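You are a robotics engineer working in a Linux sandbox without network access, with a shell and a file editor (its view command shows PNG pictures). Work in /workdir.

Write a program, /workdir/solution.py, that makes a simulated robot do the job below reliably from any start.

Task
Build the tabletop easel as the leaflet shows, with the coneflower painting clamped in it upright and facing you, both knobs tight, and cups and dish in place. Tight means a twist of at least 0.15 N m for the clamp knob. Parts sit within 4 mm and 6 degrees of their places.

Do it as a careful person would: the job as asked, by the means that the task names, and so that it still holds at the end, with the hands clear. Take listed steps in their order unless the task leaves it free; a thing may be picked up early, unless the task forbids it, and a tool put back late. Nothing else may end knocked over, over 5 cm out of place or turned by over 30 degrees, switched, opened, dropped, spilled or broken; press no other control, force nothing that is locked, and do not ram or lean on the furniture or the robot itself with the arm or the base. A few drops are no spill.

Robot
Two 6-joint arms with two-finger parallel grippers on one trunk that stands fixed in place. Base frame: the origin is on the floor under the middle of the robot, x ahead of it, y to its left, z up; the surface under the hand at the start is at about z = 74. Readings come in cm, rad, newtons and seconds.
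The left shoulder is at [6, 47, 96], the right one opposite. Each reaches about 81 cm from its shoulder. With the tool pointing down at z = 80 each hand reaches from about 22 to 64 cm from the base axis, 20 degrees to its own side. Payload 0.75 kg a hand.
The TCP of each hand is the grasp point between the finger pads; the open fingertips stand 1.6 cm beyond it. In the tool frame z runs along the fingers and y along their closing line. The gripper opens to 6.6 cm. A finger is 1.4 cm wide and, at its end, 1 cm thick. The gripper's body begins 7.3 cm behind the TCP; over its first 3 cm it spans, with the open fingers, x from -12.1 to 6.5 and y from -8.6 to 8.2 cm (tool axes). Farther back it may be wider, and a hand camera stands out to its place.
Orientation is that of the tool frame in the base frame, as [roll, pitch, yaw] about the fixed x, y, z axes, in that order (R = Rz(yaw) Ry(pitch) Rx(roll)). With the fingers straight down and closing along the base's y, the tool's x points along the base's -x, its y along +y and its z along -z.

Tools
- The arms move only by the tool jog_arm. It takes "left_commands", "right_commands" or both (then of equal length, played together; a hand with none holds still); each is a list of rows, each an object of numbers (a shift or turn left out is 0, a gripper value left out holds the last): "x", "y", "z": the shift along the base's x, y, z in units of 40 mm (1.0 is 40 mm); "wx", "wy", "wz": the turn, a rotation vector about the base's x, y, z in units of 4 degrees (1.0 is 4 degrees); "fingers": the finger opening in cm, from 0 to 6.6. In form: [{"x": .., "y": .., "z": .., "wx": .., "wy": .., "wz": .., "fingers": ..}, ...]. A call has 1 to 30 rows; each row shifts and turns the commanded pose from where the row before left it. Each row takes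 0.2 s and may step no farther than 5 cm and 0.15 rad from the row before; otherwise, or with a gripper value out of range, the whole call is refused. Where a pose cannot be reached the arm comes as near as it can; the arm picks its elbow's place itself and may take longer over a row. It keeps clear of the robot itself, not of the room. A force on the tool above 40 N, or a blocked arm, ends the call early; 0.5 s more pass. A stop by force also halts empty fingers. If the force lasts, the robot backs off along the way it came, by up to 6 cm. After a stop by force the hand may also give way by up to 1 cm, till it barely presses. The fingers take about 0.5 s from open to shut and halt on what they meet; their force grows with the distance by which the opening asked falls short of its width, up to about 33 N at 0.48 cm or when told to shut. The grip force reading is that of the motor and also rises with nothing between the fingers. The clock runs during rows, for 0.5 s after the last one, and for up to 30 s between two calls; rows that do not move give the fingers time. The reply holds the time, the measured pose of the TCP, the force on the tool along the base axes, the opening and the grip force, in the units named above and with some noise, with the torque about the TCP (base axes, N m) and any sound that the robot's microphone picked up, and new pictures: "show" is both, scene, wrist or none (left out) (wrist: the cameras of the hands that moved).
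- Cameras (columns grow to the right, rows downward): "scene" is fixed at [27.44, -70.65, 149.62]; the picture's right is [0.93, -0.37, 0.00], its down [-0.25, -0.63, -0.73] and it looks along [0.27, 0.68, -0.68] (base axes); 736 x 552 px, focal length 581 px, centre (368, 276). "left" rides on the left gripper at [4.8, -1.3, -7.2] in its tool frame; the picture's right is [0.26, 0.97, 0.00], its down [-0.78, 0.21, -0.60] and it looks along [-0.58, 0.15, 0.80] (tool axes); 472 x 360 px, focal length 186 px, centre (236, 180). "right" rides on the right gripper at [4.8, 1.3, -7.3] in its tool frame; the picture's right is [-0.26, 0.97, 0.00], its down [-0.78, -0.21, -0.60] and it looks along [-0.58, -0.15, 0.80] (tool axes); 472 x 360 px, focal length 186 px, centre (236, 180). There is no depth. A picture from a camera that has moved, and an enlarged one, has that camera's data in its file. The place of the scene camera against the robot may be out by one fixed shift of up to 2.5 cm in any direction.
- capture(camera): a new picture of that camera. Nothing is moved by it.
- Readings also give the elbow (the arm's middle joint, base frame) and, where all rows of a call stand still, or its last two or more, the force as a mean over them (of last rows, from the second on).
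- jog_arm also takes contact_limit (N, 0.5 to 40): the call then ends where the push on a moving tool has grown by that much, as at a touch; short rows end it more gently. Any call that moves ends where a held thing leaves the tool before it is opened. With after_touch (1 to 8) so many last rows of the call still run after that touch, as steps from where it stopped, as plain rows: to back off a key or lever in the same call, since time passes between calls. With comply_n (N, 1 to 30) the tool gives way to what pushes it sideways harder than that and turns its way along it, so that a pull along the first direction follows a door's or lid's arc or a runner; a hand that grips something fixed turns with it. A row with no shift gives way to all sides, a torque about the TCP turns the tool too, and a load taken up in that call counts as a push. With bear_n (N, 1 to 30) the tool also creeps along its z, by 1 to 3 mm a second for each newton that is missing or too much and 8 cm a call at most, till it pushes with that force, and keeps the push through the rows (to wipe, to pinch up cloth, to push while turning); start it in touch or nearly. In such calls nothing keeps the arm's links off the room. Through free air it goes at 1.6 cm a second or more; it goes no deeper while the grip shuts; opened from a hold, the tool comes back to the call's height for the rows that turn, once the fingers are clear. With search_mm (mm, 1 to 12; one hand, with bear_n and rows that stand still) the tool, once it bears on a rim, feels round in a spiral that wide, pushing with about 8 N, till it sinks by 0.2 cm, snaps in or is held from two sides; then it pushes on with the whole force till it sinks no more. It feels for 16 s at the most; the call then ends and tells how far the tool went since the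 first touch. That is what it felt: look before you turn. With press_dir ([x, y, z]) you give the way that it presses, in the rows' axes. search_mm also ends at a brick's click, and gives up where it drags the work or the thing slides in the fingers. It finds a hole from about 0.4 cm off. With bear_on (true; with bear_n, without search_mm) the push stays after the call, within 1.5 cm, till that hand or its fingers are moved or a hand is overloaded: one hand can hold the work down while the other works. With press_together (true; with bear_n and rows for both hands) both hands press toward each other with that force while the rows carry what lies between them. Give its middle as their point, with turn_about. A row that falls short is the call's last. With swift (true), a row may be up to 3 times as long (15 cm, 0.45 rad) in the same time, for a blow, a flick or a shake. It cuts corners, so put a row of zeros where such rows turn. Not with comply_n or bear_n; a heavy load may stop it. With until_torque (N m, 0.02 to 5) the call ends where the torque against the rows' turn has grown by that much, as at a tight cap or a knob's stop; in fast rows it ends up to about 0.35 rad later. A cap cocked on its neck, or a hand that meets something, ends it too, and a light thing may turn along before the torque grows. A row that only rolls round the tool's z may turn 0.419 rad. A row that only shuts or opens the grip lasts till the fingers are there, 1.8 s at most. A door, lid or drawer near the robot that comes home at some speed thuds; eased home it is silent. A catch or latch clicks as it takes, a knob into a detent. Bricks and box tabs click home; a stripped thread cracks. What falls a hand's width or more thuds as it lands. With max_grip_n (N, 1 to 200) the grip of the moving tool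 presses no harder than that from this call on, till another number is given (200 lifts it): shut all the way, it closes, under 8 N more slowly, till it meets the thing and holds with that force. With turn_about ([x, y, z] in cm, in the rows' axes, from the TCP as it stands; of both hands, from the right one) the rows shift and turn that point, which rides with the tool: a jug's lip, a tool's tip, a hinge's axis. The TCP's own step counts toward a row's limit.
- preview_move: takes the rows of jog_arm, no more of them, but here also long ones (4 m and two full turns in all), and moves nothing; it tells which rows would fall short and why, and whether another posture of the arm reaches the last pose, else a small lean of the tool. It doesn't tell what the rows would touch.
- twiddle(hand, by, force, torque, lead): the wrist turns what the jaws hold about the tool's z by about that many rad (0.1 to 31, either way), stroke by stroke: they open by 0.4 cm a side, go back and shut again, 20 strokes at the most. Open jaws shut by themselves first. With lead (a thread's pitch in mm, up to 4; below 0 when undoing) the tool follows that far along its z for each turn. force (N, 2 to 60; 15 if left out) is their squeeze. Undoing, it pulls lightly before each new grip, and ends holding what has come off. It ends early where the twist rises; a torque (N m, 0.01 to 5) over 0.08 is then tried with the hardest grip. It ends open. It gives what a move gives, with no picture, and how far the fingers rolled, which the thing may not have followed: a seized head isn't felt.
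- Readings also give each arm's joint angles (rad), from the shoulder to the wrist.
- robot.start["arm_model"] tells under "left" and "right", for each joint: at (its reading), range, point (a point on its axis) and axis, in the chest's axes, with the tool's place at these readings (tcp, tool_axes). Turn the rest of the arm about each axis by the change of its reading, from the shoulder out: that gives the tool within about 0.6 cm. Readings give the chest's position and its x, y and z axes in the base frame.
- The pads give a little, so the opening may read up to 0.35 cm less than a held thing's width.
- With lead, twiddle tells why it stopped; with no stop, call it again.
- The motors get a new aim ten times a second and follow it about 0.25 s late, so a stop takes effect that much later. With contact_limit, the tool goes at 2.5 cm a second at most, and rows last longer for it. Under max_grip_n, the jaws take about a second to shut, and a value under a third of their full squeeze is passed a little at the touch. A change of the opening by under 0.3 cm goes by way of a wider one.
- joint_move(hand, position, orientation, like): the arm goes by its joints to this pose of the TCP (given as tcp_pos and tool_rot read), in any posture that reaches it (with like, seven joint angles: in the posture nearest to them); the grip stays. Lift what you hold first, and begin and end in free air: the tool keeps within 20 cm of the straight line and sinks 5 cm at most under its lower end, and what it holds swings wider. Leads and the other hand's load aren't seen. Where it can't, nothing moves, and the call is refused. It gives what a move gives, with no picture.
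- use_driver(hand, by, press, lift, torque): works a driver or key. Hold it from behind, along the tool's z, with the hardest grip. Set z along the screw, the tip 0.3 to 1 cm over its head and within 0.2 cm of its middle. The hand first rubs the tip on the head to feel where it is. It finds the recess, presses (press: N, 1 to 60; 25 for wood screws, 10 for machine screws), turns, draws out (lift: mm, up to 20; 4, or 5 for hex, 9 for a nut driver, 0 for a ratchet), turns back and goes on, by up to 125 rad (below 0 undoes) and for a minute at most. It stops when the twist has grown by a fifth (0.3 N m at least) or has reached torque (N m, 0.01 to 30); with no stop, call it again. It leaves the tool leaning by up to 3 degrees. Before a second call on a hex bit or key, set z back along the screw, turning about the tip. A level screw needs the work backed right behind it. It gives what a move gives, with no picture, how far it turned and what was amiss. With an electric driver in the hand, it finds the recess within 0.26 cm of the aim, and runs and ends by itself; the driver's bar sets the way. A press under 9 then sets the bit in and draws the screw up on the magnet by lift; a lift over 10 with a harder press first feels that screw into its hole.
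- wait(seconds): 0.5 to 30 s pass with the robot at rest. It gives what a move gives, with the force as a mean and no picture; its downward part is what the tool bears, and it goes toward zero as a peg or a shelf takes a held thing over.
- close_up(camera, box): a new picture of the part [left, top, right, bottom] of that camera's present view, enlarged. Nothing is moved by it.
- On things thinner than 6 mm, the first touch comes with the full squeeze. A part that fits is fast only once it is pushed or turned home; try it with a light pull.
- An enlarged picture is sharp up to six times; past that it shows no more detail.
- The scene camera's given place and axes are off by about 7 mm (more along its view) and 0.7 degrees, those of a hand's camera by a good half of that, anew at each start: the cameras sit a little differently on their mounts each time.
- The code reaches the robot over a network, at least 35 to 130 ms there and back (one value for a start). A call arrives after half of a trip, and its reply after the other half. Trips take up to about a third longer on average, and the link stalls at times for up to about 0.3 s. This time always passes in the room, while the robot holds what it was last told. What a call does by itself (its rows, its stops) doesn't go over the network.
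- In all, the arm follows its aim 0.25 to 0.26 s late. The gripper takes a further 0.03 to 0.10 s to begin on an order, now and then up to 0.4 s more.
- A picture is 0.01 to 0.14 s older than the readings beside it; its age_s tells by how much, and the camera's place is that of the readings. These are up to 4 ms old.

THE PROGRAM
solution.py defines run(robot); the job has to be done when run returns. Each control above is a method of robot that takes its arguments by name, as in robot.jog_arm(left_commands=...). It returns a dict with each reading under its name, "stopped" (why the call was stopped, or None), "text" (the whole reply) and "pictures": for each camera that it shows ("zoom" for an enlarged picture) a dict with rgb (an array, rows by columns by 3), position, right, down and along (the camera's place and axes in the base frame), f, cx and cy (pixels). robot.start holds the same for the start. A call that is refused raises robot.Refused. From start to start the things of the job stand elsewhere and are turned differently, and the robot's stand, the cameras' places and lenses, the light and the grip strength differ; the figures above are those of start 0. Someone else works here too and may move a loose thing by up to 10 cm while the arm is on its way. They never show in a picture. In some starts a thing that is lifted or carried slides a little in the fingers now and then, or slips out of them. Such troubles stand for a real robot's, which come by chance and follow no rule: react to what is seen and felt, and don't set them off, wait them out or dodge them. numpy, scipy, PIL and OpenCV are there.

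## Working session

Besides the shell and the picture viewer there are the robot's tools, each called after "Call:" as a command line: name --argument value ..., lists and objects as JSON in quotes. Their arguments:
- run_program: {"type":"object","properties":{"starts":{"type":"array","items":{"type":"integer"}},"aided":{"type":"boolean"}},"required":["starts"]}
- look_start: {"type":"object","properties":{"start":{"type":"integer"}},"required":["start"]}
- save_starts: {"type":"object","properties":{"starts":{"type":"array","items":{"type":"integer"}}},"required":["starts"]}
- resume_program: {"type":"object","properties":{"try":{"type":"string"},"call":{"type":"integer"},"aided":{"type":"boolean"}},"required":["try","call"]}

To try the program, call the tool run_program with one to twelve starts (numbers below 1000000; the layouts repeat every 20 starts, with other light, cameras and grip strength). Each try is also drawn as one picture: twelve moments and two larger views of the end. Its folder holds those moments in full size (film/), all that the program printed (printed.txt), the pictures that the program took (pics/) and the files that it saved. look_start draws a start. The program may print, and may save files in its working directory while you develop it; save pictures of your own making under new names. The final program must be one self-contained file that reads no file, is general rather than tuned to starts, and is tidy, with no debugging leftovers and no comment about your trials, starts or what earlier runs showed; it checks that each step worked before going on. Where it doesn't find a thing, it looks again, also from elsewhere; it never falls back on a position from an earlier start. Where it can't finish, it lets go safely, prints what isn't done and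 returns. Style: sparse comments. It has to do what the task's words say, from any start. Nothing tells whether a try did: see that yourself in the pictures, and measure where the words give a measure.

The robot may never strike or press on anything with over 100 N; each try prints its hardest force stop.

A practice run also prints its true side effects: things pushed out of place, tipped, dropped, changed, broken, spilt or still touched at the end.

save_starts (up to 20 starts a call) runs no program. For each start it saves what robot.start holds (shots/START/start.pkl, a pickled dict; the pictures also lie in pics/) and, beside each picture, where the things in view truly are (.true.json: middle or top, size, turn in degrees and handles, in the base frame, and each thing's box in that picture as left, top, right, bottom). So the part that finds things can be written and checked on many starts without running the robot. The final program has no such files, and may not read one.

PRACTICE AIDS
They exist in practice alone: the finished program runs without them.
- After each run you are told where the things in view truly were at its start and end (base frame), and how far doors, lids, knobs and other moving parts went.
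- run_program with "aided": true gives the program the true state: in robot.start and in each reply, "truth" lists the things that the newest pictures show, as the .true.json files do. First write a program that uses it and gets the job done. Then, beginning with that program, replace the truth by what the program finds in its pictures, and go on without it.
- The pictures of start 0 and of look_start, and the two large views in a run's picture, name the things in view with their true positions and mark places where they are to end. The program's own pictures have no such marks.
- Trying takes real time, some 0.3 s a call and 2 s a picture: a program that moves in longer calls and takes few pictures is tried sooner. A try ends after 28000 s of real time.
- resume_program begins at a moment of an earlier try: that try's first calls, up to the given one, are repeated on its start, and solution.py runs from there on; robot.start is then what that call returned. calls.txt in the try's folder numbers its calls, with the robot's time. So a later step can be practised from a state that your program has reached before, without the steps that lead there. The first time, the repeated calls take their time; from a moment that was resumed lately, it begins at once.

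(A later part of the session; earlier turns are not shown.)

```bash
cd /workdir && cat src/c_vision.py src/d_find.py
```

```text
# ---------------------------------------------------------------- fitting shapes to pictures

SLACK = spread(0.015, 0.1)


def stated_pose(picture):
    u, _, vt = np.linalg.svd(np.array([picture['right'], picture['down'], picture['along']], float).T)
    return pose(picture['position'], u @ vt)


class View:
    """A picture, the body that its camera rides on and the bodies of the robot that may be in the way."""

    def __init__(self, picture, camera, screens=()):
        self.camera, self.source, self.screens, self.f = camera, camera, list(screens), picture['f']
        self.c = np.array([picture['cx'], picture['cy']]) - 0.5
        self.rgb = np.asarray(picture['rgb'], np.float32)
        self.size = np.array(self.rgb.shape[1::-1])
        self.tones, self.maps = {}, {}

    def tone(self, stride=1):
        if stride not in self.tones:
            self.tones[stride] = cv2.GaussianBlur(16 * np.sqrt(self.rgb + 4), (0, 0), 0.6 * stride)
        return self.tones[stride]

    def freeze(self):
        """Keeps the picture usable after the arms have moved."""
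        self.camera = Body('camera', local=self.camera.T)
        self.screens = [Body(b.name, b.shape, b.T) for b in self.screens]
        return self

    def pixels(self, local):
        return self.f * local[..., :2] / np.maximum(local[..., 2:], 0.1) + self.c

    def project(self, points):
        return self.pixels(apply(inv(self.camera.T), points))

    def within(self, uv, margin=2):
        return np.all((uv > margin) & (uv < self.size - 1 - margin), -1)

    def rays(self, uv):
        flat = (np.asarray(uv, float) - self.c) / self.f
        return np.concatenate([flat, np.ones_like(flat[..., :1])], -1) @ self.camera.T[:3, :3].T

    def on_level(self, uv, z):
        eye, rays = self.camera.T[:3, 3], self.rays(uv)
        return eye + rays * (z - eye[2]) / np.minimum(rays[..., 2:], -1e-3)

    def sample(self, image, uv):
        flat = np.asarray(uv, np.float32).reshape(-1, 2)
        padded = np.vstack([flat, np.zeros((1024 - len(flat) % 1024, 2), np.float32)]).reshape(-1, 1024, 2)
        values = cv2.remap(image, padded, None, cv2.INTER_LINEAR, borderMode=cv2.BORDER_REPLICATE)
        return values.reshape(-1, *image.shape[2:])[:len(flat)].reshape(*uv.shape[:-1], *image.shape[2:])

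    def crossings(self, uv, normal, reach, stride):
        """Offsets, in strides, and strengths of the picture's edges along each normal."""
        steps, normal = np.arange(-reach - 2, reach + 3), normal * stride
        lines = uv[:, None] + steps[:, None] * normal[:, None]
        side = (normal[:, ::-1] * (1, -1))[:, None]
        strips = self.sample(self.tone(stride), np.array([lines + k * side for k in (-2, -1, 0, 1, 2)]))
        mean = strips.mean(0)
        slope = norm(mean[:, 2:] - mean[:, :-2], axis=-1) / 2
        askew = norm(strips[3, :, 1:-1] - strips[1, :, 1:-1], axis=-1) / 2
        a, b, c = slope[:, :-2], slope[:, 1:-1], slope[:, 2:]
        peak = (b > a) & (b >= c) & (askew[:, 1:-1] < 0.5 * b + 1.5) & self.within(lines[:, 2:-2], 1)
        strength = np.where(peak, b ** 2 / (b ** 2 + 5.0 ** 2) * (1 + 0.1 * np.log1p(b)) / 1.4, 0)
        where = steps[2:-2] + 0.5 * (a - c) / np.minimum(a - 2 * b + c, -1e-6) * peak
        best = np.argsort(-strength, axis=1)[:, :3 + reach // 3]
        return np.take_along_axis(where, best, 1), np.take_along_axis(strength, best, 1)

    def edge_maps(self, level):
        """For each of eight directions, the edges with that normal, in a picture shrunk 2 ** level times."""
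        if level not in self.maps:
            if level:
                layers = [cv2.resize(m, None, fx=0.5, fy=0.5, interpolation=cv2.INTER_AREA) for m in self.edge_maps(level - 1)[0]]
            else:
                dx, dy = (cv2.Sobel(self.tone(), -1, *d) / 8 for d in ((1, 0), (0, 1)))
                xx, xy, yy = (cv2.GaussianBlur(cv2.transform(a * b, np.ones((1, 3))), (0, 0), 0.8)
                              for a, b in ((dx, dx), (dx, dy), (dy, dy)))
                power = np.hypot(xx - yy, 2 * xy) + np.float32(1e-6)
                cos, sin, strength = (xx - yy) / power, 2 * xy / power, power / (power + 16)
                layers = [0.5 + float(np.cos(a) / 2) * cos + float(np.sin(a) / 2) * sin for a in np.arange(8) * np.pi / 4]
                layers = [(255 * strength * (m * m * m) ** 2).astype(np.uint8) for m in layers]
            cross = cv2.getStructuringElement(cv2.MORPH_CROSS, (3, 3))
            layers = np.array([cv2.dilate(m, cross) for m in layers])
            soft = np.array([cv2.GaussianBlur(m, (0, 0), 0.8) for m in layers], np.int16)
            self.maps[level] = layers, soft - (soft.sum(0) // 13).astype(np.int16)
        return self.maps[level]

    def edge_score(self, uv, normal, level):
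        maps = self.edge_maps(level)[1]
        bins = np.rint(np.arctan2(normal[..., 1], normal[..., 0]) * 8 / np.pi).astype(int) % 8
        at = ((uv + 0.5) / 2 ** level).astype(int)
        u, v = np.clip(at[..., 0], 0, maps.shape[2] - 1), np.clip(at[..., 1], 0, maps.shape[1] - 1)
        return maps[bins, v, u] * ((u == at[..., 0]) & (v == at[..., 1])) / 255


class Outline:
    """The edge points of a body that a view shows."""

    def __init__(self, view, body, blockers, gap=5, most=260):
        self.view, self.body = view, body
        shape, T = body.shape, inv(view.camera.T) @ body.T
        sight = shape.P - inv(T)[:3, 3]
        local = apply(T, shape.P)
        rim = np.sum(sight * shape.n1, 1) * np.sum(sight * shape.n2, 1) < 0
        self.index = np.flatnonzero((local[:, 2] > 1) & view.within(view.pixels(local)) & (rim | ~shape.soft))
        if len(self.index):
            self.update()
            gap = max(gap, 0.012 * view.f * shape.radius / np.median(self.depth))
            cells = np.c_[self.uv // gap, np.arctan2(*self.normal.T) % np.pi // 0.8, self.depth // 1.5].astype(int)
            index = self.index[np.unique(cells @ (1, 1000, 10 ** 6, 10 ** 7), return_index=True)[1]]
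            others = [b for b in blockers if b is not body]
            index = index[~hidden(view.camera.T[:3, 3], apply(body.T, shape.P[index]), view.screens + [body] + others)]
            self.index = RANDOM.permutation(index)[:most]
        self.update()
        blur = shape.blur * view.f / self.depth
        self.stride = int(np.clip(np.median(blur), 1, 4)) if len(blur) and shape.rough else 1
        self.blur = blur / self.stride

    def update(self):
        """Pixels, normals, and how the pixels move with a twist about the body's centre."""
        shape, view = self.body.shape, self.view
        T, P = inv(view.camera.T) @ self.body.T, shape.P[self.index]
        local = apply(T, P)
        self.uv, self.depth = view.pixels(local), local[:, 2]
        by_point = (T[:2, :3] - (local[:, :2] / local[:, 2:])[:, :, None] * T[2, :3]) * (view.f / self.depth)[:, None, None]
        self.normal = unit(np.einsum('nij,nj->ni', by_point, shape.along[self.index])[:, ::-1] * (1, -1))
        self.rates = np.concatenate([by_point, np.cross((P - shape.centre)[:, None], by_point)], 2)

    def links(self, belief):
        return belief.rates(self.body, self.view.camera, self.body.T @ pose(self.body.shape.centre))


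def fit(belief, views, bodies, blockers, least=0.45):
    """Moves all that is uncertain until the bodies' edges lie on those in the pictures, or else leaves it be.
    Returns the share of edge points that match, and their number."""
    def outlines():
        found = [Outline(v, b, blockers) for v in views for b in bodies]
        return [o for o in found if len(o.index) > 3]

    saved, sets, results = belief.save(), outlines(), []
    if not sets:
        return 0.0, 0
    leap, leaps, wander = coarse_step(belief, sets)
    for drift in (leap, 0 * leap) if leaps > 1.5 else (leap,):
        belief.move(drift)
        fitted = sets
        for reach in (7, 4, 2) if wander > 1.5 else (4, 2):
            fitted = (outlines() or fitted) if wander > 4 and reach != 4 and drift.any() else fitted
            step, share, P = fine_step(belief, fitted, drift, reach)
            belief.move(step)
            drift = drift + step
        belief.P = (P + P.T) / 2
        odds = drift @ np.linalg.solve(saved[0] + 1e-10 * np.eye(len(P)), drift)
        results.append((share - 0.003 * odds, share, sum(len(o.index) for o in fitted), belief.save()))
        belief.restore(saved)
    _, share, count, best = max(results, key=first)
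    if share >= least:
        belief.restore(best)
    return share, count


def fine_step(belief, sets, drift, reach):
    """The step that best lays the edge points on the edges within reach pixels; the share that match; the covariance."""
    for o in sets:
        o.update()
    P, B = belief.P, np.array([o.links(belief) for o in sets])
    owner = np.concatenate([np.full(len(o.index), k) for k, o in enumerate(sets)])
    starts = np.flatnonzero(np.diff(owner, prepend=-1))
    J = np.vstack([np.einsum('ni,nij->nj', o.normal, o.rates) / o.stride for o in sets])
    where, strength = map(np.vstack, zip(*(o.view.crossings(o.uv, o.normal, reach, o.stride) for o in sets)))
    noise = np.concatenate([1 + o.blur ** 2 for o in sets])
    used = np.flatnonzero(np.abs(B).max((0, 1)) > 0)
    B, twist = B[:, :, used], np.zeros((len(sets), 6))
    for width in np.geomspace(reach / 2, max(reach / 4, 0.6), 6):
        error = where - np.sum(J * twist[owner], 1, keepdims=True)
        pull = strength * np.exp(-0.5 * (error / width) ** 2)
        aim = (pull * where).sum(1) / (pull.sum(1) + 1e-9)
        weighted = J * (pull.sum(1) / (pull.sum(1) + 0.15) / (noise + width ** 2) / 2)[:, None]
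        own = np.add.reduceat(weighted[:, :, None] * J[:, None], starts)
        ease = inv(np.eye(6) + own @ SLACK)
        own, pulls = ease @ own, ease @ np.add.reduceat(weighted * aim[:, None], starts)[..., None]
        info = (B.swapaxes(1, 2) @ own @ B).sum(0)
        gain = P[:, used] @ inv(np.eye(len(used)) + info @ P[np.ix_(used, used)])
        step = gain @ ((B.swapaxes(1, 2) @ pulls).sum(0)[:, 0] + info @ drift[used]) - drift
        twist = B @ step[used]
        twist = twist + (pulls - own @ twist[..., None])[..., 0] @ SLACK
    share = np.mean((np.minimum(strength * 2, 1) * np.exp(-0.5 * error ** 2 / noise[:, None])).max(1))
    return step, share, P - gain @ info @ P[used]


def matches(views, body, blockers):
    """For each edge point of the body that the views show, how well the picture bears it out."""
    found = [np.zeros(0)]
    for o in (Outline(view, body, blockers, 2.5, 900) for view in views):
        if len(o.index):
            where, strength = o.view.crossings(o.uv, o.normal, 2, o.stride)
            found.append((np.minimum(strength * 1.6, 1) * np.exp(-0.5 * where ** 2 / (0.6 + o.blur[:, None] ** 2))).max(1))
    return np.concatenate(found)


def coarse_step(belief, sets):
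    """A random search for the likely step that best lays the edges on the pictures' own.
    Also returns by how many pixels it moves them, and by how many they might have been off."""
    root = np.linalg.cholesky(belief.P + 1e-10 * np.eye(len(belief.P)))
    thin = max(sum(len(o.index) for o in sets) // 300, 1)
    rates = [o.rates[::thin] @ (o.links(belief) @ root) for o in sets]
    flat = np.concatenate(rates).reshape(-1, len(root))
    _, spans, ways = np.linalg.svd(flat.T @ flat / len(flat), hermitian=True)
    wander, ways = np.sqrt(spans.sum()), ways[spans > 0.4]
    rates, best = [(r @ ways.T).astype(np.float32) for r in rates], np.zeros((1, len(ways)))
    for scale in (1.3, 0.8, 0.45, 0.25, 0.12, 0.06):
        if wander * scale < 2 or not len(ways):
            break
        level = int(np.clip(np.log2(wander * scale / 3), 0, 3))
        tries = np.vstack([best, best[RANDOM.integers(len(best), size=500)] + scale * RANDOM.normal(size=(500, len(ways)))])
        score = sum(o.view.edge_score(o.uv[::thin] + np.tensordot(tries, r, (1, 2)), o.normal[::thin], level).sum(1)
                    for o, r in zip(sets, rates)) * 2 / len(flat)
        best = tries[np.argsort(0.002 * np.sum(tries ** 2, 1) - score)[:10]]
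    return root @ ways.T @ best[0], np.sqrt(2 * np.mean((flat @ ways.T @ best[0]) ** 2)), wander


# ---------------------------------------------------------------- finding the parts

# Logarithms of red to green, blue to green and brightness against the board's, then their spreads.
OAK = (0.13, -0.16, -0.1), (0.05, 0.08, 0.4)
WHITE = (-0.06, 0.15, 0.15), (0.05, 0.07, 0.3)
TINTS = {'base': OAK, 'ledge': OAK, 'rail': OAK, 'dish': WHITE, 'painting': WHITE,
         'upright': ((0.21, -0.06, -0.7), (0.08, 0.1, 0.35)), 'clamp': ((0.62, 0.09, -0.35), (0.2, 0.15, 0.5)),
         'peg': ((0.17, -0.85, -0.3), (0.14, 0.35, 0.6)), 'cup': ((-0.06, 0.13, -0.55), (0.05, 0.1, 0.5)),
         'knob': ((-0.09, 0.18, -1.25), (0.08, 0.12, 0.4)), 'petal': ((0.06, -2.4, 0.1), (0.12, 1.0, 0.5)),
         'leaf': ((-0.7, -0.75, -0.65), (0.35, 0.5, 0.5))}
PICTURE = {'petal': box((-0.2,), (-1, 0.5, 2, 3.5), (5.5, 6.5)), 'leaf': box((-0.2,), (-3.4, -4.6), (2.9,)),
           'painting': box((-0.2,), (-7, -4, 3, 7), (0.7,))}
UPS = {'base': [Z], 'upright': [-X, -X, Y], 'painting': [-X], 'ledge': [Z, Z, Z, -Z, X, -X],
       'clamp': [Z, Z, Z, -Z, X, -X], 'rail': [Z, Z, X], 'dish': [Z, Z, Z, -Z], 'cup': [Z, Z, Z, X, -Z],
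       'knob': [Z, -Z, X], 'peg': [Z, Z, -Z, X, X]}
FLIPS = {name: [turn(axis, 180, SHAPES[name].centre) for axis in axes]
         for name, axes in (('clamp', (X, Y, Z)), ('ledge', (Z,)), ('knob', (X,)), ('cup', (X,)), ('dish', (X,)))}
FLIPS['upright'] = [turn(Y, 180, Z * SHAFT / 2) @ turn(Z, 180), turn(Z, 90)]
KIT = ['base', 'upright', 'upright', 'painting', 'clamp', 'ledge', 'rail', 'dish', 'cup', 'cup', 'knob', 'knob', 'peg', 'peg']
ROUND, TWOFOLD = ('cup', 'knob', 'peg'), ('rail', 'dish')
AROUND = np.float32(turn(Z, np.arange(0, 360, 60))[:, :3, 0])
SIGHTS = unit(RANDOM.normal(size=(150, 3)))


def tints(view):
    r, g, b = np.log(cv2.GaussianBlur(view.rgb, (0, 0), 0.7) + 6).transpose(2, 0, 1)
    return np.dstack([r - g, b - g, (r + g) / 2])


def silhouette(view, bodies):
    mask = np.zeros(view.size[::-1], np.uint8)
    for body in bodies:
        for solid in body.shape.solids:
            local = apply(inv(view.camera.T) @ body.T, solid.corners)
            if local[:, 2].max() > 1:
                uv = view.pixels(np.maximum(local, (-np.inf, -np.inf, 1))).round().astype(np.int32)
                cv2.fillConvexPoly(mask, cv2.convexHull(uv), 1)
    return mask


class Pattern:
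    """A few of a shape's edge points with the directions from which each shows, and points of known colour."""

    def __init__(self, name):
        self.name, self.shape = name, SHAPES[name]
        shape = self.shape
        index = np.r_[RANDOM.permutation(np.flatnonzero(~shape.soft))[:110], RANDOM.permutation(np.flatnonzero(shape.soft))[:90]]
        self.P, self.along, self.n1, self.n2, self.soft = (a[index] for a in (shape.P, shape.along, shape.n1, shape.n2, shape.soft))
        self.shows = np.array([~shape.hides(shape.centre + 90 * way, self.P) for way in SIGHTS])
        inner = RANDOM.uniform(shape.corners.min(0), shape.corners.max(0), (900, 3))
        inner = inner[shape.inside(inner)]
        self.patches = PICTURE if name == 'painting' else {name: inner[:50]}
        self.weight = inner.mean(0) - shape.centre if name == 'peg' else np.zeros(3)
        feet = shape.P[~shape.soft]
        feet = feet[np.unique(feet // min(0.6, shape.radius / 4), axis=0, return_index=True)[1]]
        extra = {'base': feet[:0], 'painting': box((-0.2, 0.2), np.arange(-8, 8, 0.9), np.arange(0, 11, 0.9))}.get(name, feet)
        self.feet = np.vstack([shape.corners, extra]).astype(np.float32)

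    def visible(self, eyes):
        a, b = (np.sum(self.P * n, 1) - eyes @ n.T for n in (self.n1, self.n2))
        return np.where(self.soft, a * b < 0, self.shows[np.argmax((eyes - self.shape.centre) @ SIGHTS.T, 1)])


PATTERNS = {name: Pattern(name) for name in UPS}


class Ground:
    """The heights of what a part may lie on."""

    def __init__(self, bodies):
        self.middle, self.heights = bodies[0].T[:2, 3], np.full((600, 400), TABLE_Z - 9, np.float32)
        tops = [apply(body.T, solid.corners) for body in bodies for solid in body.shape.solids]
        for top in sorted(tops, key=lambda corners: corners[:, 2].max()):
            cv2.fillConvexPoly(self.heights, cv2.convexHull(self.cells(top).astype(np.int32)), float(top[:, 2].max()))

    def cells(self, points):
        return np.clip((points[..., :2] - self.middle) * 4 + (200.5, 300.5), 0, (399, 599)).astype(int)

    def height(self, points):
        cells = self.cells(points)
        return self.heights[cells[..., 1], cells[..., 0]]

    def rest(self, pattern, places, R):
        """Poses with these turns and their centres over these places, lowered till they touch; and how far from
        lying steady each is."""
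        arms = (pattern.feet - np.float32(pattern.shape.centre)) @ np.float32(R).swapaxes(1, 2)
        gaps = arms[..., 2] - self.height(arms + np.float32(places[:, None]))
        lowest = gaps.min(1)
        arms -= np.float32(R @ pattern.weight)[:, None]
        wobble = np.max([(gaps + 9 * (arms @ way < -0.1)).min(1) for way in AROUND], 0) - lowest
        return pose(np.c_[places[:, :2], -lowest] - R @ pattern.shape.centre, R), wobble

    def level(self, name, T):
        """The pose near T in which a part would lie level and steady, if there is one."""
        ups, centre = np.array(UPS[name]), apply(T, SHAPES[name].centre)
        up = T[:3, :3] @ ups[np.argmax(ups @ T[2, :3])]
        (level,), (wobble,) = self.rest(PATTERNS[name], centre[None], (swing(up, Z) @ T[:3, :3])[None])
        if wobble < 0.12 and up[2] > 0.85 and abs(apply(level, SHAPES[name].centre)[2] - centre[2]) < 0.7:
            return level


class Search:
    """Looks for parts that lie on the table or the board, in views whose cameras have been placed."""

    def __init__(self, views, board, leaflet, ground, known):
        self.views, self.board, self.leaflet, self.ground, self.known = views, board.T, leaflet.T, ground, list(known)
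        self.clear = [1 - cv2.dilate(silhouette(v, v.screens), np.ones((9, 9))) for v in views]
        self.tints = [tints(v) for v in views]
        wood = [t[silhouette(v, [board]) * clear > silhouette(v, known)] for v, t, clear in zip(views, self.tints, self.clear)]
        for view, tint in zip(views, self.tints):
            same = np.vstack([w[::7] for v, w in zip(views, wood) if v.source == view.source])
            tint -= np.median(same, 0) if len(same) > 50 else (0.08, -0.2, 5.2)

    def score(self, pattern, T, likeness, blur):
        edges, colour, centres = np.zeros((2, len(T), 4)), np.zeros((2, len(T))), apply(T, pattern.shape.centre)
        for k, view in enumerate(self.views):
            scale = view.f / np.median(norm(centres - view.camera.T[:3, 3], axis=1))
            some = np.flatnonzero(view.within(view.project(centres), -0.5 * scale * pattern.shape.radius))
            if len(some):
                local = inv(view.camera.T) @ T[some]
                owner, point = np.nonzero(pattern.visible(inv(local)[:, :3, 3]))
                uv, ahead = (view.pixels(apply(local, P)[owner, point]) for P in (pattern.P, pattern.P + 0.2 * pattern.along))
                seen = view.sample(self.clear[k], uv) * view.within(uv)
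                normal = (ahead - uv)[:, ::-1] * (1, -1)
                match = view.edge_score(uv, normal, int(np.clip(np.log2(blur * scale / 1.5), 0, 3)))
                group = 4 * owner + np.rint(np.arctan2(*normal.T) * 4 / np.pi).astype(int) % 4
                edges[:, some] += [np.bincount(group, w, 4 * len(some)).reshape(-1, 4) for w in (match * seen, seen)]
                for tint, points in pattern.patches.items():
                    uv = view.pixels(apply(local, points))
                    seen = view.sample(self.clear[k], uv) * view.within(uv)
                    colour[:, some] += (view.sample(likeness[tint][k], uv) * seen).mean(1), seen.mean(1)
        weight = edges[1] ** 0.3
        outline = np.sum(weight * np.sqrt(np.maximum(edges[0], 0) / (edges[1] + 2)), 1) / (weight.sum(1) + 0.3)
        return outline ** 2 * colour[0] / (colour[1] + 0.2)

    def candidates(self, name, near=None, radius=0.0):
        """The likeliest poses of a part, with their scores."""
        pattern, shape = PATTERNS[name], SHAPES[name]
        taken = [cv2.dilate(silhouette(v, self.known), np.ones((3, 3))) for v in self.views]
        likeness = {key: [np.exp(-0.25 * cv2.transform(np.square((t - np.float32(TINTS[key][0])) / np.float32(TINTS[key][1])),
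                                                       np.ones((1, 3)))) * (1 - mask) for t, mask in zip(self.tints, taken)]
                    for key in pattern.patches}
        grid = apply(self.board, box(np.arange(-20.4, 30, 0.4), np.arange(-60, 62, 0.4), (0,)))
        grid = grid[(np.abs(apply(inv(self.leaflet), grid)[:, 1]) > 20) | (apply(inv(self.leaflet), grid)[:, 0] < 0)]
        grid = grid if near is None else grid[norm((grid - near)[:, :2], axis=1) < radius]
        grid[:, 2] = self.ground.height(grid) + abs(shape.centre - shape.corners.min(0)) @ np.abs(UPS[name][0])
        weight = np.full(len(grid), 1e-9)
        for view, like, clear in zip(self.views, next(iter(likeness.values())), self.clear):
            uv = view.project(grid)
            busy = cv2.blur(view.edge_maps(2)[0].max(0), (5, 5)) / np.float32(255)
            weight = np.maximum(weight, view.sample(like * clear, uv) ** 2 * view.sample(busy, uv / 4) ** 2 * view.within(uv))
        count = 5000 if near is None else 2000
        places = grid[RANDOM.choice(len(grid), count, p=weight / weight.sum())]
        ups = np.array(UPS[name])[RANDOM.integers(len(UPS[name]), size=count)]
        yaws = RANDOM.uniform(-180, 180, count)
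        tilts = RANDOM.normal(size=(count, 3)) * (1, 1, 0) * RANDOM.choice((0, 0.9 * (name != 'base')), (count, 1)) / max(shape.radius, 2.5)
        R = rot(tilts) @ turn(Z, yaws)[:, :3, :3] @ swing(ups, Z)
        ups, fan = np.array(UPS[name]), np.arange(800) % 40
        for blur in np.geomspace(shape.radius / 4, 0.06, 7 + int(shape.radius / 4)):
            T, wobble = self.ground.rest(pattern, places, R)
            usual = np.max(T[:, 2, :3] @ ups.T * (1 - 0.03 * np.arange(len(ups))), 1)
            scores = self.score(pattern, T, likeness, blur) * usual * (usual > 0.7) / (1 + (wobble / (0.25 + blur)) ** 2)
            best = distinct(name, T, scores, 20)
            parents = np.repeat(T[best], 40, 0)
            R, kicks = parents[:, :3, :3], RANDOM.normal(size=(800, 6)) * (fan[:, None] > 1) * 0.8 * blur
            level = swing(apply(pose(R=R), ups[np.argmax(R[:, 2] @ ups.T, 1)][:, None])[:, 0], Z) @ R
            kicks[:, 3:5] *= (name != 'base') * RANDOM.choice((0, 1, 2.5), (800, 1)) * (fan[:, None] % 3 != 1)
            R = rot(kicks[:, 3:] / shape.radius) @ np.where(fan[:, None, None] % 3 == 1, level, R)
            places = apply(parents, shape.centre) + kicks[:, :3]
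        return T[best[:4]], scores[best[:4]]


def distinct(name, T, scores, most):
    """The best scoring poses that are not like a better one."""
    centres, left, best = apply(T, SHAPES[name].centre), scores.copy(), []
    for _ in range(most):
        best.append(np.argmax(left))
        angle = between(T[:, :3, 2], T[best[-1], :3, 2]) if name in ROUND else apart(T, T[best[-1]])[1]
        left[(angle < 25) & (norm(centres - centres[best[-1]], axis=1) < 0.8 + 0.2 * SHAPES[name].radius)] = -1
    return best
```

```bash
cd /workdir && cat src/e_arm.py src/f_bench.py | head -c 29500
```

```text
# ---------------------------------------------------------------- the arms

AXES = (Z, Y, Y, X, Y, X)
LINKS = (EYE, EYE, shift(5.955, 0, 30) @ turn(Y, -90), shift(30), EYE, EYE)
FLANGE = shift(19.97) @ turn(Y, 90)
PLAY = np.array([1.5, 12.5, 6.5, 2.5, 3.5, 2.0]) * 1e-3
GIVE = np.array([0, 2.6, 2.0, 9.0, 8.0, 0]) * 1e-3
WANDER = np.array([0.9, 0.9, 1.0, 1.5, 1.5, 1.2]) * 1e-3
PACE = np.array([3.0, 3.0, 2.5, 1.0, 1.2, 0.8])
OPEN = 6.6


def spin(axis, angles):
    i, j = (np.argmax(axis) + 1) % 3, (np.argmax(axis) + 2) % 3
    T = np.tile(EYE, np.shape(angles) + (1, 1))
    T[..., i, i] = T[..., j, j] = np.cos(angles)
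    T[..., j, i], T[..., i, j] = np.sin(angles), -np.sin(angles)
    return T


def joint_frames(q):
    """The frames of the six joints and of the tool, from the shoulder."""
    frames = [EYE]
    for j in range(6):
        frames.append(frames[-1] @ LINKS[j] @ spin(AXES[j], q[..., j]))
    return frames[1:] + [frames[-1] @ FLANGE]


def joint_angles(T):
    """Both wrist postures that put the tool at T, from the shoulder; NaN where it is out of reach."""
    wrist, upper = T[..., :3, 3] - 19.97 * T[..., :3, 2], np.hypot(5.955, 30)
    cosine = (np.sum(wrist ** 2, -1) - upper ** 2 - 900) / (60 * upper)
    bend = np.arccos(np.where(np.abs(cosine) < 1, cosine, np.nan))
    yaw, kink = np.arctan2(wrist[..., 1], wrist[..., 0]), np.arctan2(5.955, 30)
    lift = (np.arctan2(norm(wrist[..., :2], axis=-1), wrist[..., 2]) - kink
            - np.arctan2(30 * np.sin(bend), upper + 30 * cosine))
    M = (spin(Z, yaw) @ spin(Y, lift + bend + kink - np.pi / 2)).swapaxes(-1, -2) @ T @ spin(Y, -np.pi / 2)
    pitch = np.arccos(np.clip(M[..., 0, 0], -1, 1))
    return np.stack([np.stack([yaw, lift, bend + kink, np.arctan2(s * M[..., 1, 0], -s * M[..., 2, 0]), s * pitch,
                               np.arctan2(s * M[..., 0, 1], s * M[..., 0, 2])], -1) for s in (1, -1)], -2)


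def leeway(q):
    """How far the joints are from their limits."""
    bracket = np.maximum(-np.cos(q[..., 5]) * np.sign(q[..., 4]), 0)
    return np.nan_to_num(np.min([2.2 - np.abs(q[..., 0]), 1.24 - np.abs(q[..., 1]), q[..., 2] - 0.36, 2.75 - q[..., 2],
                                 3.0 - np.abs(q[..., 3]), 3.0 - np.abs(q[..., 5]), q[..., 4] + 1.8,
                                 2.1 - 0.45 * bracket - np.abs(q[..., 4])], 0), nan=-1)


def sag(q):
    """By how much each joint comes to rest short of its aim under the arm's weight."""
    frames = joint_frames(q)
    weights = ((1, apply(frames[1], (2, 0, 20)), 0.078), (2, apply(frames[2], (13, 0, 0)), 0.074),
               (5, apply(frames[6], (-1, 0, -11)), 0.088))
    moments = [sum(w * np.cross(p - frames[j][..., :3, 3], Z) for link, p, w in weights if link >= j) for j in range(6)]
    return GIVE * np.stack([np.sum(moments[j] * (frames[j][..., :3, :3] @ AXES[j]), -1) for j in range(6)], -1)


def joint_twists(frames):
    back = inv(frames[6])
    return np.array([adjoint(back @ f)[:, 3:] @ axis for f, axis in zip(frames, AXES)]).T


def as_rows(aims):
    T = joint_frames(np.array(aims))[6]
    steps = [np.r_[(b - a)[:3, 3] / 4, rotvec(b @ inv(a)) / DEG / 4] for a, b in zip(T, T[1:])]
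    shares = [int(max(norm(step[:3]) / 1.2, norm(step[3:]) / 2.1)) + 1 for step in steps]
    return [dict(zip(('x', 'y', 'z', 'wx', 'wy', 'wz'), map(float, step / n))) for step, n in zip(steps, shares) for _ in range(n)]


class Hand(Body):
    """The tool's frame: the joints' readings with a fixed and a wandering error for each."""

    def __init__(self, name, shape, shoulder):
        super().__init__(name, shape, parent=shoulder)
        self.q, self.trim = np.zeros(6), np.zeros(12)

    @property
    def error(self):
        return self.trim[:6] + self.trim[6:]

    def basis(self):
        return self.twists

    def move(self, step):
        self.trim = self.trim + step
        self.frames = joint_frames(self.q + self.error)
        self.local, self.twists = self.frames[6], np.tile(joint_twists(self.frames), 2)


class Arm:
    def __init__(self, robot, belief, side, trunk):
        self.robot, self.belief, self.side, self.name = robot, belief, side, 'left' if side > 0 else 'right'
        self.signs = np.array([-side, 1, 1, -side, 1, -side])
        self.root = shift(6, 47 * side, 96)
        self.shoulder = Body('shoulder', local=self.root, parent=trunk)
        self.hand = Hand(self.name + ' hand', gripper_shape(side), self.shoulder)
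        self.camera = Body(self.name + ' camera', local=MOUNTS[side], parent=self.hand)
        self.tips = [Body('finger', TIPS[s], parent=self.hand) for s in SIDES]
        self.fingers = [Body('finger', FINGERS[s], parent=self.hand) for s in SIDES]
        self.links = [Body('link', shape, parent=self.shoulder) for shape in (UPPER_ARM, FOREARM)]
        self.body_balls = np.vstack([self.hand.shape.balls() + (0, 0, 0, 0.5), WRIST_BALLS])
        belief.forget(self.shoulder, spread(0.3, 0.3))
        belief.forget(self.hand, np.diag(np.r_[np.array([0.7, 0.7, 0.7, 2.5, 2.5, 2.5]) * DEG, WANDER] ** 2))
        belief.forget(self.camera, spread(0.3, 0.45))
        self.read(robot.start)
        self.held, self.home, self.target, self.aim = None, None, None, self.q + sag(self.q)

    @property
    def q(self):
        return self.hand.q

    @property
    def T(self):
        return self.hand.T

    @property
    def origin(self):
        """Where the next path begins: while the arm presses on something, where it is trying to get to."""
        return self.q if self.target is None else self.target

    @property
    def bodies(self):
        return [self.hand] + self.fingers + self.links

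    def bodies_at(self, q, gap=OPEN):
        frames = [self.shoulder.T @ f for f in joint_frames(q + self.hand.error)]
        poses = [frames[6]] + [frames[6] @ shift(y=s * gap / 2) for s in SIDES] + frames[1:3]
        return [Body(body.name, body.shape, T) for body, T in zip(self.bodies, poses)]

    def read(self, reply):
        q = np.delete(reply[self.name + '_joint angles'], 2) * self.signs
        tool = pose(reply[self.name + '_tcp_pos'], Rotation.from_euler('xyz', reply[self.name + '_tool_rot']).as_matrix())
        frames, weight = joint_frames(q), np.array([0.07, 0.07, 0.07, 1, 1, 1])
        J = joint_twists(frames) * weight[:, None]
        q = q + np.linalg.solve(J.T @ J + np.eye(6), J.T @ (weight * offset(inv(self.root @ frames[6]) @ tool)))
        self.gap, self.force = reply[self.name + '_finger_gap'], np.array(reply[self.name + '_force'])
        self.torque = np.array(reply.get(self.name + '_wrist_torque',(0,0,0))) #DEV
        kept = np.r_[np.ones(6), np.full(6, np.exp(-norm(q - self.q) / 0.15))]
        slot, P = self.belief.slots[self.hand], self.belief.P
        P[slot] *= kept[:, None]
        P[:, slot] *= kept
        P[slot, slot] += np.diag((1 - kept ** 2) * np.r_[WANDER, WANDER] ** 2)
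        self.hand.q = q
        self.hand.move((kept - 1) * self.hand.trim)
        for s, tip, finger in zip(SIDES, self.tips, self.fingers):
            tip.local = finger.local = shift(y=s * self.gap / 2)
        self.links[0].local, self.links[1].local = self.hand.frames[1:3]

    def fk(self, q):
        return self.shoulder.T @ joint_frames(q + self.hand.error)[6]

    def ik(self, T):
        return joint_angles(inv(self.shoulder.T) @ T) - self.hand.error

    def hand_balls(self, gap):
        """Balls round the hand, in the tool's frame."""
        gap = np.asarray(gap, float)[..., None, None]
        fingers = [FINGER_BALLS * (1, s, 1, 1) + gap * (0, s / 2, 0, 0) for s in SIDES]
        return np.concatenate(fingers + [self.body_balls + 0 * gap], -2)

    def room(self, q, gap, bodies, load=None):
        """How near the arm comes to the bodies at each q; load is a held part's balls in the tool's frame."""
        frames = [self.shoulder.T @ f for f in joint_frames(q + self.hand.error)]
        groups = [(frames[6], self.hand_balls(gap)), (frames[2], FOREARM_BALLS)] + ([] if load is None else [(frames[6], load)])
        centres = np.concatenate([apply(T, balls[..., :3]) for T, balls in groups], -2)
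        radii = np.concatenate([np.broadcast_to(balls[..., 3], T.shape[:-2] + balls.shape[-2:-1]) for T, balls in groups], -1)
        elbow = clearance(apply(frames[1], 30 * Z)[..., None, :], 5.5, [body for body in bodies if body.shape is ROOM])
        return np.minimum(clearance(centres, radii, bodies), elbow)

    def load(self):
        if self.held:
            balls = self.held.shape.balls()
            return np.c_[apply(self.held.local, balls[:, :3]), balls[:, 3]]

    def reach(self, tracks, gap, bodies, least=0.0):
        """For tracks of hand poses (N, W, 4, 4): the cost of each, infinite where it won't do, and its joint angles."""
        q = self.ik(tracks)
        spare = np.minimum(leeway(q), np.abs(q[..., 4]) - 0.12).min(1)
        jump = np.abs(np.diff(q, axis=1, prepend=q[:, :1])).max((1, 3))
        cost = np.where((spare > 0.03) & (jump < 1.0), 0.12 / np.maximum(spare, 0.03) + jump + 1.5 * (q[:, 0, :, 4] < 0)
                        + 0.1 * np.abs(q[:, 0, :, 3]) ** 2 + 0.03 * np.abs(q[:, 0, :, 5]) ** 2, np.inf)
        q, cost = q[np.arange(len(q)), :, cost.argmin(1)], cost.min(1)
        gap, room = np.broadcast_to(gap, cost.shape), np.full(len(cost), 3.0)
        for w in range(q.shape[1]):
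            ok = np.isfinite(cost) & (room > least)
            room[ok] = np.minimum(room[ok], self.room(q[ok, w], gap[ok], bodies))
        return np.where(room > least, cost + 0.25 / (np.maximum(room - least, 0) + 0.15), np.inf), q

    def route(self, goal, bodies):
        """A path to the joint angles goal that keeps clear of the bodies, by a lazily checked road map."""
        load, ends = self.load(), np.array([self.q, goal])
        near = np.minimum(self.room(ends, self.gap, bodies, load) - 0.1, 1.5)
        up = self.held.local[:3, 2] if self.held and self.held.name in ('cup', 'dish') else None
        level = 0 if up is None else min((self.fk(ends)[:, 2, :3] @ up).min() - 0.05, 0.8)
        bent = 0.1 if ends[:, 4].min() > 0.1 else -np.inf

        def free(q):
            away = norm((q[:, None] - ends) * PACE, axis=-1)
            ok = (leeway(q) > min(0, leeway(ends).min() - 0.01)) & (q[:, 4] > bent)
            ok &= up is None or self.fk(q)[:, 2, :3] @ up > level
            ok[ok] = self.room(q[ok], self.gap, bodies, load) > np.minimum((near + 1.5 * away).min(1), 1.5)[ok]
            return ok

        def passable(a, b):
            q = np.linspace(a, b, int(norm((b - a) * PACE) / 0.08) + 2)
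            return free(q[::5]).all() and free(q).all()

        if passable(*ends):
            return [goal]
        for noise in (0.25, 0.5, 0.9, 0.35, 0.7, 1.2):
            T = self.fk(ends)[:, None]
            lifted = self.ik(np.concatenate([shift(z=np.array([4, 9, 16])) @ T, T @ shift(z=np.array([-4, -9, -14]))], 1))
            mixed = ends[0] + np.clip(RANDOM.uniform(-0.2, 1.2, (500, 1)), 0, 1) * (ends[1] - ends[0])
            mixed += RANDOM.normal(size=(500, 6)) * noise * (0.6, 0.7, 0.7, 1, 1, 1) - (0, 0.8 * noise, 0, 0, 0, 0)
            nodes = np.vstack([lifted.reshape(-1, 6), mixed[:160 if up is None else 500]])
            nodes = np.vstack([ends, nodes[free(nodes)][:140]])
            lengths = norm((nodes[:, None] - nodes) * PACE, axis=-1)
            lengths, checked = lengths + 0.25 * lengths ** 1.5 + 0.6, set()
            lengths[0, 1] = lengths[1, 0] = 0
            for _ in range(150):
                before, path = dijkstra(lengths, indices=0, return_predecessors=True)[1], [1]
                while path[0] > 0:
                    path.insert(0, before[path[0]])
                if path[0] < 0:
                    break
                for a, b in zip(path, path[1:]):
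                    if (a, b) not in checked and not passable(nodes[a], nodes[b]):
                        lengths[a, b] = lengths[b, a] = 0
                        break
                    checked.add((a, b))
                else:
                    return list(nodes[path[1:]])
        raise Mishap('no clear way for the %s arm' % self.name)

    def line(self, poses):
        """Joint angles along straight lines of the hand through these poses."""
        path = [self.origin]
        for T in np.reshape(poses, (-1, 4, 4)):
            here = self.fk(path[-1])
            count = int(max(apart(here, T)[0], apart(here, T)[1] / 4)) + 1
            for q in self.ik(blend(here, T, np.arange(1, count + 1) / count)):
                q = q[np.argmin(np.nan_to_num(norm(q - path[-1], axis=1), nan=9))]
                if leeway(q) < -0.05 or np.abs(q - path[-1]).max() > 0.6:
                    raise Mishap('the %s arm cannot follow a line' % self.name)
                path.append(q)
        return path[1:]

    def aims(self, path, step):
        """Aims for the joints, row by row, that lead them along the path by their sag and friction."""
        knots = np.array([self.origin] + list(path))
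        fine = np.vstack([np.linspace(a, b, int(np.abs(b - a).max() / 0.02) + 1, endpoint=False)
                          for a, b in zip(knots, knots[1:])] + [knots[-1]])
        T = joint_frames(fine)[6]
        cm, degrees = apart(T[1:], T[:-1])
        run = np.r_[0, np.cumsum(np.max([cm, degrees / 2.2, np.abs(np.diff(fine, axis=0)).max(1) * 20], 0) + 1e-6)]
        ramp = np.minimum(np.arange(1, 600) * 0.34, 1) * step
        count = next(n for n in range(1, 600) if np.minimum(ramp[:n], ramp[n - 1::-1]).sum() >= run[-1])
        marks = np.r_[0, 0, np.cumsum(np.minimum(ramp[:count], ramp[count - 1::-1]))]
        q = np.stack([np.interp(marks * run[-1] / marks[-1], run, column) for column in fine.T], 1)
        lead = self.aim - sag(self.origin) - self.origin
        excess = lead - np.clip(lead, -PLAY, PLAY)
        leads = [lead - excess + np.clip(0.35 * excess, -0.002, 0.002)]
        for moving in np.diff(q[1:], axis=0)[np.r_[0, 0:count]]:
            leads.append(np.where(np.abs(moving) > 1e-5, np.sign(moving) * PLAY, np.clip(leads[-1], -PLAY, PLAY)))
        return q + sag(q) + leads

    def send(self, rows, **options):
        reply = self.robot.jog_arm(**{self.name + '_commands': rows}, **options)
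        for arm in self.pair:
            arm.read(reply)
        if reply['stopped']:
            self.aim, self.target = self.q, None
            raise Mishap(reply['stopped'])
        return reply

    def drive(self, aims, fingers=None, target=None, **limits):
        """Plays the aims, of which the first is the present one."""
        rows, self.aim, self.target = as_rows(aims) + [{}], aims[-1], target
        if fingers is not None:
            rows[0]['fingers'] = float(np.clip(fingers, 0, OPEN))
        for part in np.array_split(rows, (len(rows) + 29) // 30):
            self.send(list(part), **limits)

    def follow(self, path, step=3.2, fingers=None, pressing=False, **limits):
        self.drive(self.aims(path, step), fingers, path[-1] if pressing else None, **limits)

    def settle(self, T, within=0.08, point=np.zeros(3), free=np.zeros(3), tries=6):
        """Brings a point of the tool to its place for the pose T, any error along the direction free counting less."""
        for _ in range(tries):
            error = apply(self.T, point) - apply(T, point)
            if norm(error - 0.7 * free * (free @ error)) < within and apart(self.T, T)[1] < 8 * within:
                break
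            q = self.line(T)[-1]
            aims = self.aims([np.where(np.abs(q - self.q) * PACE > 0.0012, q, self.q)], 1.5)
            # The controller passes over small changes of aim; a brief roll makes it take up the last one.
            self.drive(np.vstack([aims[:-1], aims[-1] - np.copysign((0, 0, 0, 0, 0, 0.02), aims[-1] - self.q), aims[-1]]))

    def slide(self, poses, step=1.5, **options):
        self.follow(self.line(poses), step, **options)

    def grip(self, gap, force=None):
        self.send([{'fingers': float(np.clip(gap, 0, OPEN))}], **({'max_grip_n': force} if force else {}))


# ---------------------------------------------------------------- the bench and looking at it

class Part(Body):
    def __init__(self, name):
        super().__init__(name, SHAPES[name])
        self.found = self.placed = self.level = False
        self.side = 0

    @property
    def held(self):
        return isinstance(self.parent, Hand)

    @property
    def corners(self):
        return apply(self.T, self.shape.corners)


class Bench:
    def __init__(self, robot):
        self.robot, self.belief = robot, Belief()
        self.trunk = Body('trunk', TRUNK)
        self.arms = [Arm(robot, self.belief, side, self.trunk) for side in SIDES]
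        for arm, other in zip(self.arms, self.arms[::-1]):
            arm.pair, arm.other = self.arms, other
        self.camera = Body('scene camera', local=stated_pose(robot.start['pictures']['scene']), parent=self.trunk)
        self.belief.forget(self.trunk, spread((2.5, 2.5, 0.5), (0.2, 0.2, 1.2)))
        self.belief.forget(self.camera, spread(1.5, 0.8))
        self.board = Body('board', SHAPES['board'], shift(47, 0, BOARD_Z))
        self.rests = Body('rests', SHAPES['rests'], parent=self.board)
        self.leaflet = Body('leaflet', SHAPES['leaflet'], shift(23, 35, TABLE_Z - BOARD_Z) @ turn(Y, 27), self.board)
        self.table, room = Body('table', TABLE, parent=self.board), Body('room', ROOM, parent=self.board)
        self.fixed = [self.board, self.rests, self.leaflet, self.table, room, self.trunk]
        self.kit = [Part(name) for name in KIT]
        self.base = self.kit[0]
        for body in [self.leaflet] + self.kit:
            self.belief.forget(body, spread(0, 0))

    @property
    def parts(self):
        return [p for p in self.kit if p.found]

    def blockers(self):
        return self.fixed[:3] + self.parts

    def obstacles(self, arm, without=()):
        return self.fixed + arm.other.bodies + [p for p in self.parts if p is not arm.held and p not in without]

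    def travel(self, arm, q, fingers=None):
        for _ in range(4):
            arm.follow(arm.route(q, self.obstacles(arm)), fingers=fingers)
            if np.abs(arm.q - q).max() < 0.08:
                return
        raise Mishap('the %s arm did not get to its place' % arm.name)

    def park(self, arm):
        """Draws the arm back to where it is least in the scene camera's way."""
        if arm.home is None:
            homes = np.array([(yaw * arm.side, *fold) for yaw in (0, 0.3, 0.7, 1.2, 1.6)
                              for fold in ((-1.0, 2.15, 0, 1.3, 0), (-1.1, 2.5, 0, 0.5, 0), (-0.6, 0.9, 0, 0.6, 0))])
            points = apply(self.board.T, box(np.arange(-20, 25, 4), np.arange(-46, 50, 4), (1, 20)))
            covered = [hidden(self.camera.T[:3, 3], points, arm.bodies_at(q)).mean() for q in homes]
            cost = covered + 0.0003 * np.arange(len(homes)) + (arm.room(homes, OPEN, self.fixed) < 2.9)
            arm.home = homes[np.argmin(cost)]
        if norm(arm.q - arm.home) > 0.2:
            self.travel(arm, arm.home)

    def screens(self, arm=None):
        return arm.fingers + arm.other.bodies if arm else self.arms[0].bodies + self.arms[1].bodies + [self.trunk]

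    def pixels(self, arm, points):
        """Where the points lie in the whole picture of a hand's camera or the scene's, as shares of its size."""
        whole, camera = self.robot.start['pictures'][arm.name if arm else 'scene'], arm.camera if arm else self.camera
        local = apply(inv(camera.T), points)
        return whole['f'] * local[:, :2] / np.maximum(local[:, 2:], 0.1) / whole['rgb'].shape[1::-1] + 0.5

    def shows(self, arm, points, without=()):
        """The share of the points that a hand's camera or the scene's can see."""
        eye = (arm.camera if arm else self.camera).T[:3, 3]
        covered = hidden(eye, points, self.screens(arm) + [b for b in self.blockers() if b not in without])
        return np.mean(~covered & np.all(np.abs(self.pixels(arm, points) - 0.5) < 0.48, 1))

    def snap(self, arm=None, points=None, most=5.5):
        """A view from a hand's camera or else the scene's, enlarged round the points if there are any."""
        if points is None:
            return self.crop(arm)
        uv = np.clip(self.pixels(arm, points), 0, 1)
        return self.crop(arm, (uv.min(0) + uv.max(0)) / 2, max(np.ptp(uv, axis=0).max() * 1.15, 1 / most))

    def crop(self, arm, middle=None, share=1.0):
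        name = arm.name if arm else 'scene'
        if share < 0.85:
            corner, size = np.clip(middle - share / 2, 0, 1 - share), self.robot.start['pictures'][name]['rgb'].shape[1::-1]
            reply = self.robot.close_up(camera=name, box=[int(v) for v in np.r_[corner * size, (corner + share) * size]])
        else:
            reply = self.robot.capture(camera=name)
        return View(reply['pictures']['zoom' if share < 0.85 else name], arm.camera if arm else self.camera, self.screens(arm))

    def tiles(self):
        """Enlarged scene views that cover the table."""
        uv = self.pixels(None, apply(self.board.T, box(np.arange(-20, 29, 4), np.arange(-48, 53, 4), (-1, 3))))
        uv, views = uv[np.all((uv > 0) & (uv < 1), 1)], []
        middles = box(*[np.linspace(0.2, 0.8, 13)] * 2, (0,))[:, :2]
        while len(uv):
            inside = np.abs(uv - middles[:, None]).max(2) < 0.2001
            best = np.argmax(inside.sum(1) * inside[:, np.argmax(norm(uv - uv.mean(0), axis=1))])
            views.append(self.crop(None, middles[best], 0.43))
            uv = uv[~inside[best]]
        return views

    def fit(self, views, bodies, least=0.45):
        return fit(self.belief, views, bodies, self.blockers(), least)[0] >= least

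    def borne_out(self, views, part):
        """How well the views bear out the part's pose; None if they hardly show it."""
        match = matches(views, part, self.blockers())
        return match.mean() if len(match) > 20 else None

    def orient(self, view, without=()):
        """Places a view's camera by all that lies still in it."""
        return self.fit([view], [self.board, self.rests] + [p for p in self.parts if p not in without and not p.held], 0.35)

    def unsettle(self, part, cm):
        """Allows for the part having stirred by about that much."""
        half, middle = np.ptp(part.shape.corners, axis=0) / 2, part.T @ pose(part.shape.centre)
        if part.held:
            self.belief.loosen(part, spread((cm, 0.1 * cm, cm), (3 * cm, 12 * cm, 2 * cm)), part.parent.T @ pose(PAD))
        elif part.level:
            self.belief.loosen(part, spread((cm, cm, 0.003), (0.01, 0.01, cm / part.shape.radius / DEG)), pose(part.centre))
        else:
            self.belief.loosen(part, spread(0.7 * cm, cm / np.sqrt(half @ half - half ** 2) / DEG), middle)

    def vantage(self, arm, points, distance, way=-Z, leeway_degrees=35):
        """Joint angles from which a hand's camera sees the points from about that distance along that way."""
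        points = np.reshape(points, (-1, 3))
        sights = unit(unit(way) + RANDOM.normal(size=(700, 3)) * leeway_degrees * DEG / 2)
        ranges = distance * RANDOM.uniform(0.85, 1.25, 700)
        R = rot(sights * RANDOM.uniform(-np.pi, np.pi, (700, 1))) @ swing(unit((0, -0.3, 1)), sights)
        cameras = pose(points.mean(0) - sights * ranges[:, None], R)
        bodies = self.obstacles(arm)
        cost, q = arm.reach((cameras @ inv(arm.camera.local))[:, None], OPEN, bodies, 2.0)
        cost += 0.25 * norm((q[:, 0] - arm.q) * PACE, axis=1) + (between(sights, way) / leeway_degrees) ** 2
        best = [i for i in np.argsort(np.nan_to_num(cost, nan=np.inf))[:25] if np.isfinite(cost[i])]
        if not best:
            raise Mishap('the %s hand has no place to look from' % arm.name)
        return q[min(best, key=lambda i: cost[i] + 4 * hidden(cameras[i, :3, 3], points, bodies).mean()), 0]

    def find_board(self):
        view = self.snap()
        outlines = [Outline(view, body, [self.board], 8) for body in (self.board, self.rests)]
        shifts = box(np.arange(-14, 14.1, 0.7), np.arange(-20, 20.1, 0.7), (0,))
        score = sum(weight * view.edge_score(view.project(apply(o.body.T, o.body.shape.P[o.index]) + shifts[:, None]),
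                                             o.normal, 2).mean(1) for o, weight in zip(outlines, (1, 0.3)))
        self.board.local = pose(shifts[np.argmax(score)]) @ self.board.local
        if not self.orient(view):
            raise Mishap('the board was not found')
        self.belief.loosen(self.leaflet, spread((3, 4, 0.05), (0.1, 0.7, 4)), pose(self.leaflet.T[:3, 3]))
        found = any(self.fit([view], [self.leaflet], 0.55) for _ in range(4))
        self.leaflet.local = shift(-1.5 if found else -4) @ self.leaflet.local
        self.belief.forget(self.leaflet, spread(0, 0))

    def ground(self):
        return Ground([self.board, self.rests, self.table] + [p for p in self.parts if p is self.base and p.placed])

    def adopt(self, part, poses, views):
        """Fits the part from each of these poses, then turned over and laid level, and keeps what is borne out best."""
        before, results = self.belief.save(), [(0, 0, None, 0, None)]

        def weigh(T, favour, level=False):
            part.local, part.parent, part.found, part.level = T, None, True, level
            self.belief.forget(part, spread(0.04, 0.3))
            self.unsettle(part, 0.25)
            self.fit(views, [part], 0.3)
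            match = matches(views, part, self.blockers())
            log('   ',part.name,'%.2f'%favour,len(match),'%.2f %.0f'%(np.sum(match)/(len(match)+1e-9),np.sum(match-.45)),part.T[2,:3].round(2),part.centre.round(1)) #DEV
            if len(match) > 12:
                results.append((favour * np.sum(match - 0.45), match.mean(), part.T, favour, self.belief.save()))
            self.belief.restore(before)

        for T, favour in poses:
            weigh(T, favour)
        _, share, T, favour, _ = max(results, key=first)
        for flip in FLIPS.get(part.name, ()) if share > 0.45 else ():
            weigh(T @ flip, favour * (0.8 if (T @ flip)[2, :3] @ UPS[part.name][0] < -0.5 else 1))
        for _, share, T, favour, _ in sorted(results, key=first)[-2:]:
            level = self.ground().level(part.name, T) if share > 0.45 else None
            if level is not None:
                weigh(level, 1.25 * favour, True)
        _, share, _, _, best = max(results, key=first)
        if share > 0.58:
            self.belief.restore(best)
        return share > 0.58

    def seek(self, parts, views, near=None):
        """Looks for these parts in the views."""
        search = Search(views, self.board, self.leaflet, self.ground(), [p for p in self.parts if p is not self.base or not p.placed])
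        for part in parts:
            for _ in range(2):
                poses, scores = search.candidates(part.name, near, 14)
                if self.adopt(part, [(T, s) for T, s in zip(poses, scores) if s > max(0.65 * scores[0], 0.12)], views):
                    search.known.append(part)
                    sight = unit(part.centre - views[0].camera.T[:3, 3])
                    self.belief.loosen(part, spread((0, 0, 0.05 if part.level else 0.35), 0), pose(part.centre, swing(Z, sight)))
                    break

    def survey(self):
        """Checks that the loose parts lie where they were thought to, and finds those that don't."""
        for arm in self.arms:
            self.park(arm)
        views = self.tiles()
        for view in views:
            self.orient(view)
        for part in self.parts:
            if not part.held and part.parent is None:
                self.unsettle(part, 0.1)
                self.fit(views, [part], 0.55)
                part.found = (self.borne_out(views, part) or 1) > 0.55
        for part in self.kit:
            if not part.found and self.guesses(part):
                self.adopt(part, [(T, 1) for T in self.guesses(part)], views)
        self.seek([p for p in self.kit if not p.found], views)

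    def guesses(self, part):
        return []

    def hunt(self):
        """Looks for the missing parts again, from new places."""
        self.survey()
        for arm in self.arms:
            for place in RANDOM.permutation(box((-10, 2, 15), (3, 24, 44), (0,)))[:, :2]:
                if len(self.parts) < len(self.kit) and not arm.held:
                    with contextlib.suppress(Mishap):
                        self.scan(arm, [place], 26)
            self.park(arm)

    def scan(self, arm, places, distance=34):
        """Looks at these places on the board with a hand's camera, for the parts that are still missing too."""
        for x, y in places:
            self.travel(arm, self.vantage(arm, apply(self.board.T, (x, y * arm.side, 0)), distance), OPEN)
            view = self.snap(arm)
            if self.orient(view) and len(self.parts) < len(self.kit):
                self.seek([p for p in self.kit if not p.found], [view])

    def gauge_camera(self, arm):
        """Finds how the hand's camera sits, from the fingers at two openings."""
        for gap in (2.0, OPEN):
            arm.grip(gap)
            arm.send([{}])
            view = self.snap(arm)
            view.screens = arm.tips
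            fit(self.belief, [view], arm.tips, [])

    def get_bearings(self):
        for arm in self.arms:
            self.park(arm)
        self.find_board()
        for arm in self.arms:
            arm.home = 
```

```bash
cd /workdir && cat src/e_arm.py src/f_bench.py | tail -c +29501
```

```text
None
        self.survey()
        for arm in self.arms:
            self.gauge_camera(arm)
            self.scan(arm, ((-8, 8), (14, 10), (12, 32), (-8, 30)))
            self.park(arm)
        if len(self.parts) < len(self.kit):
            self.hunt()
```

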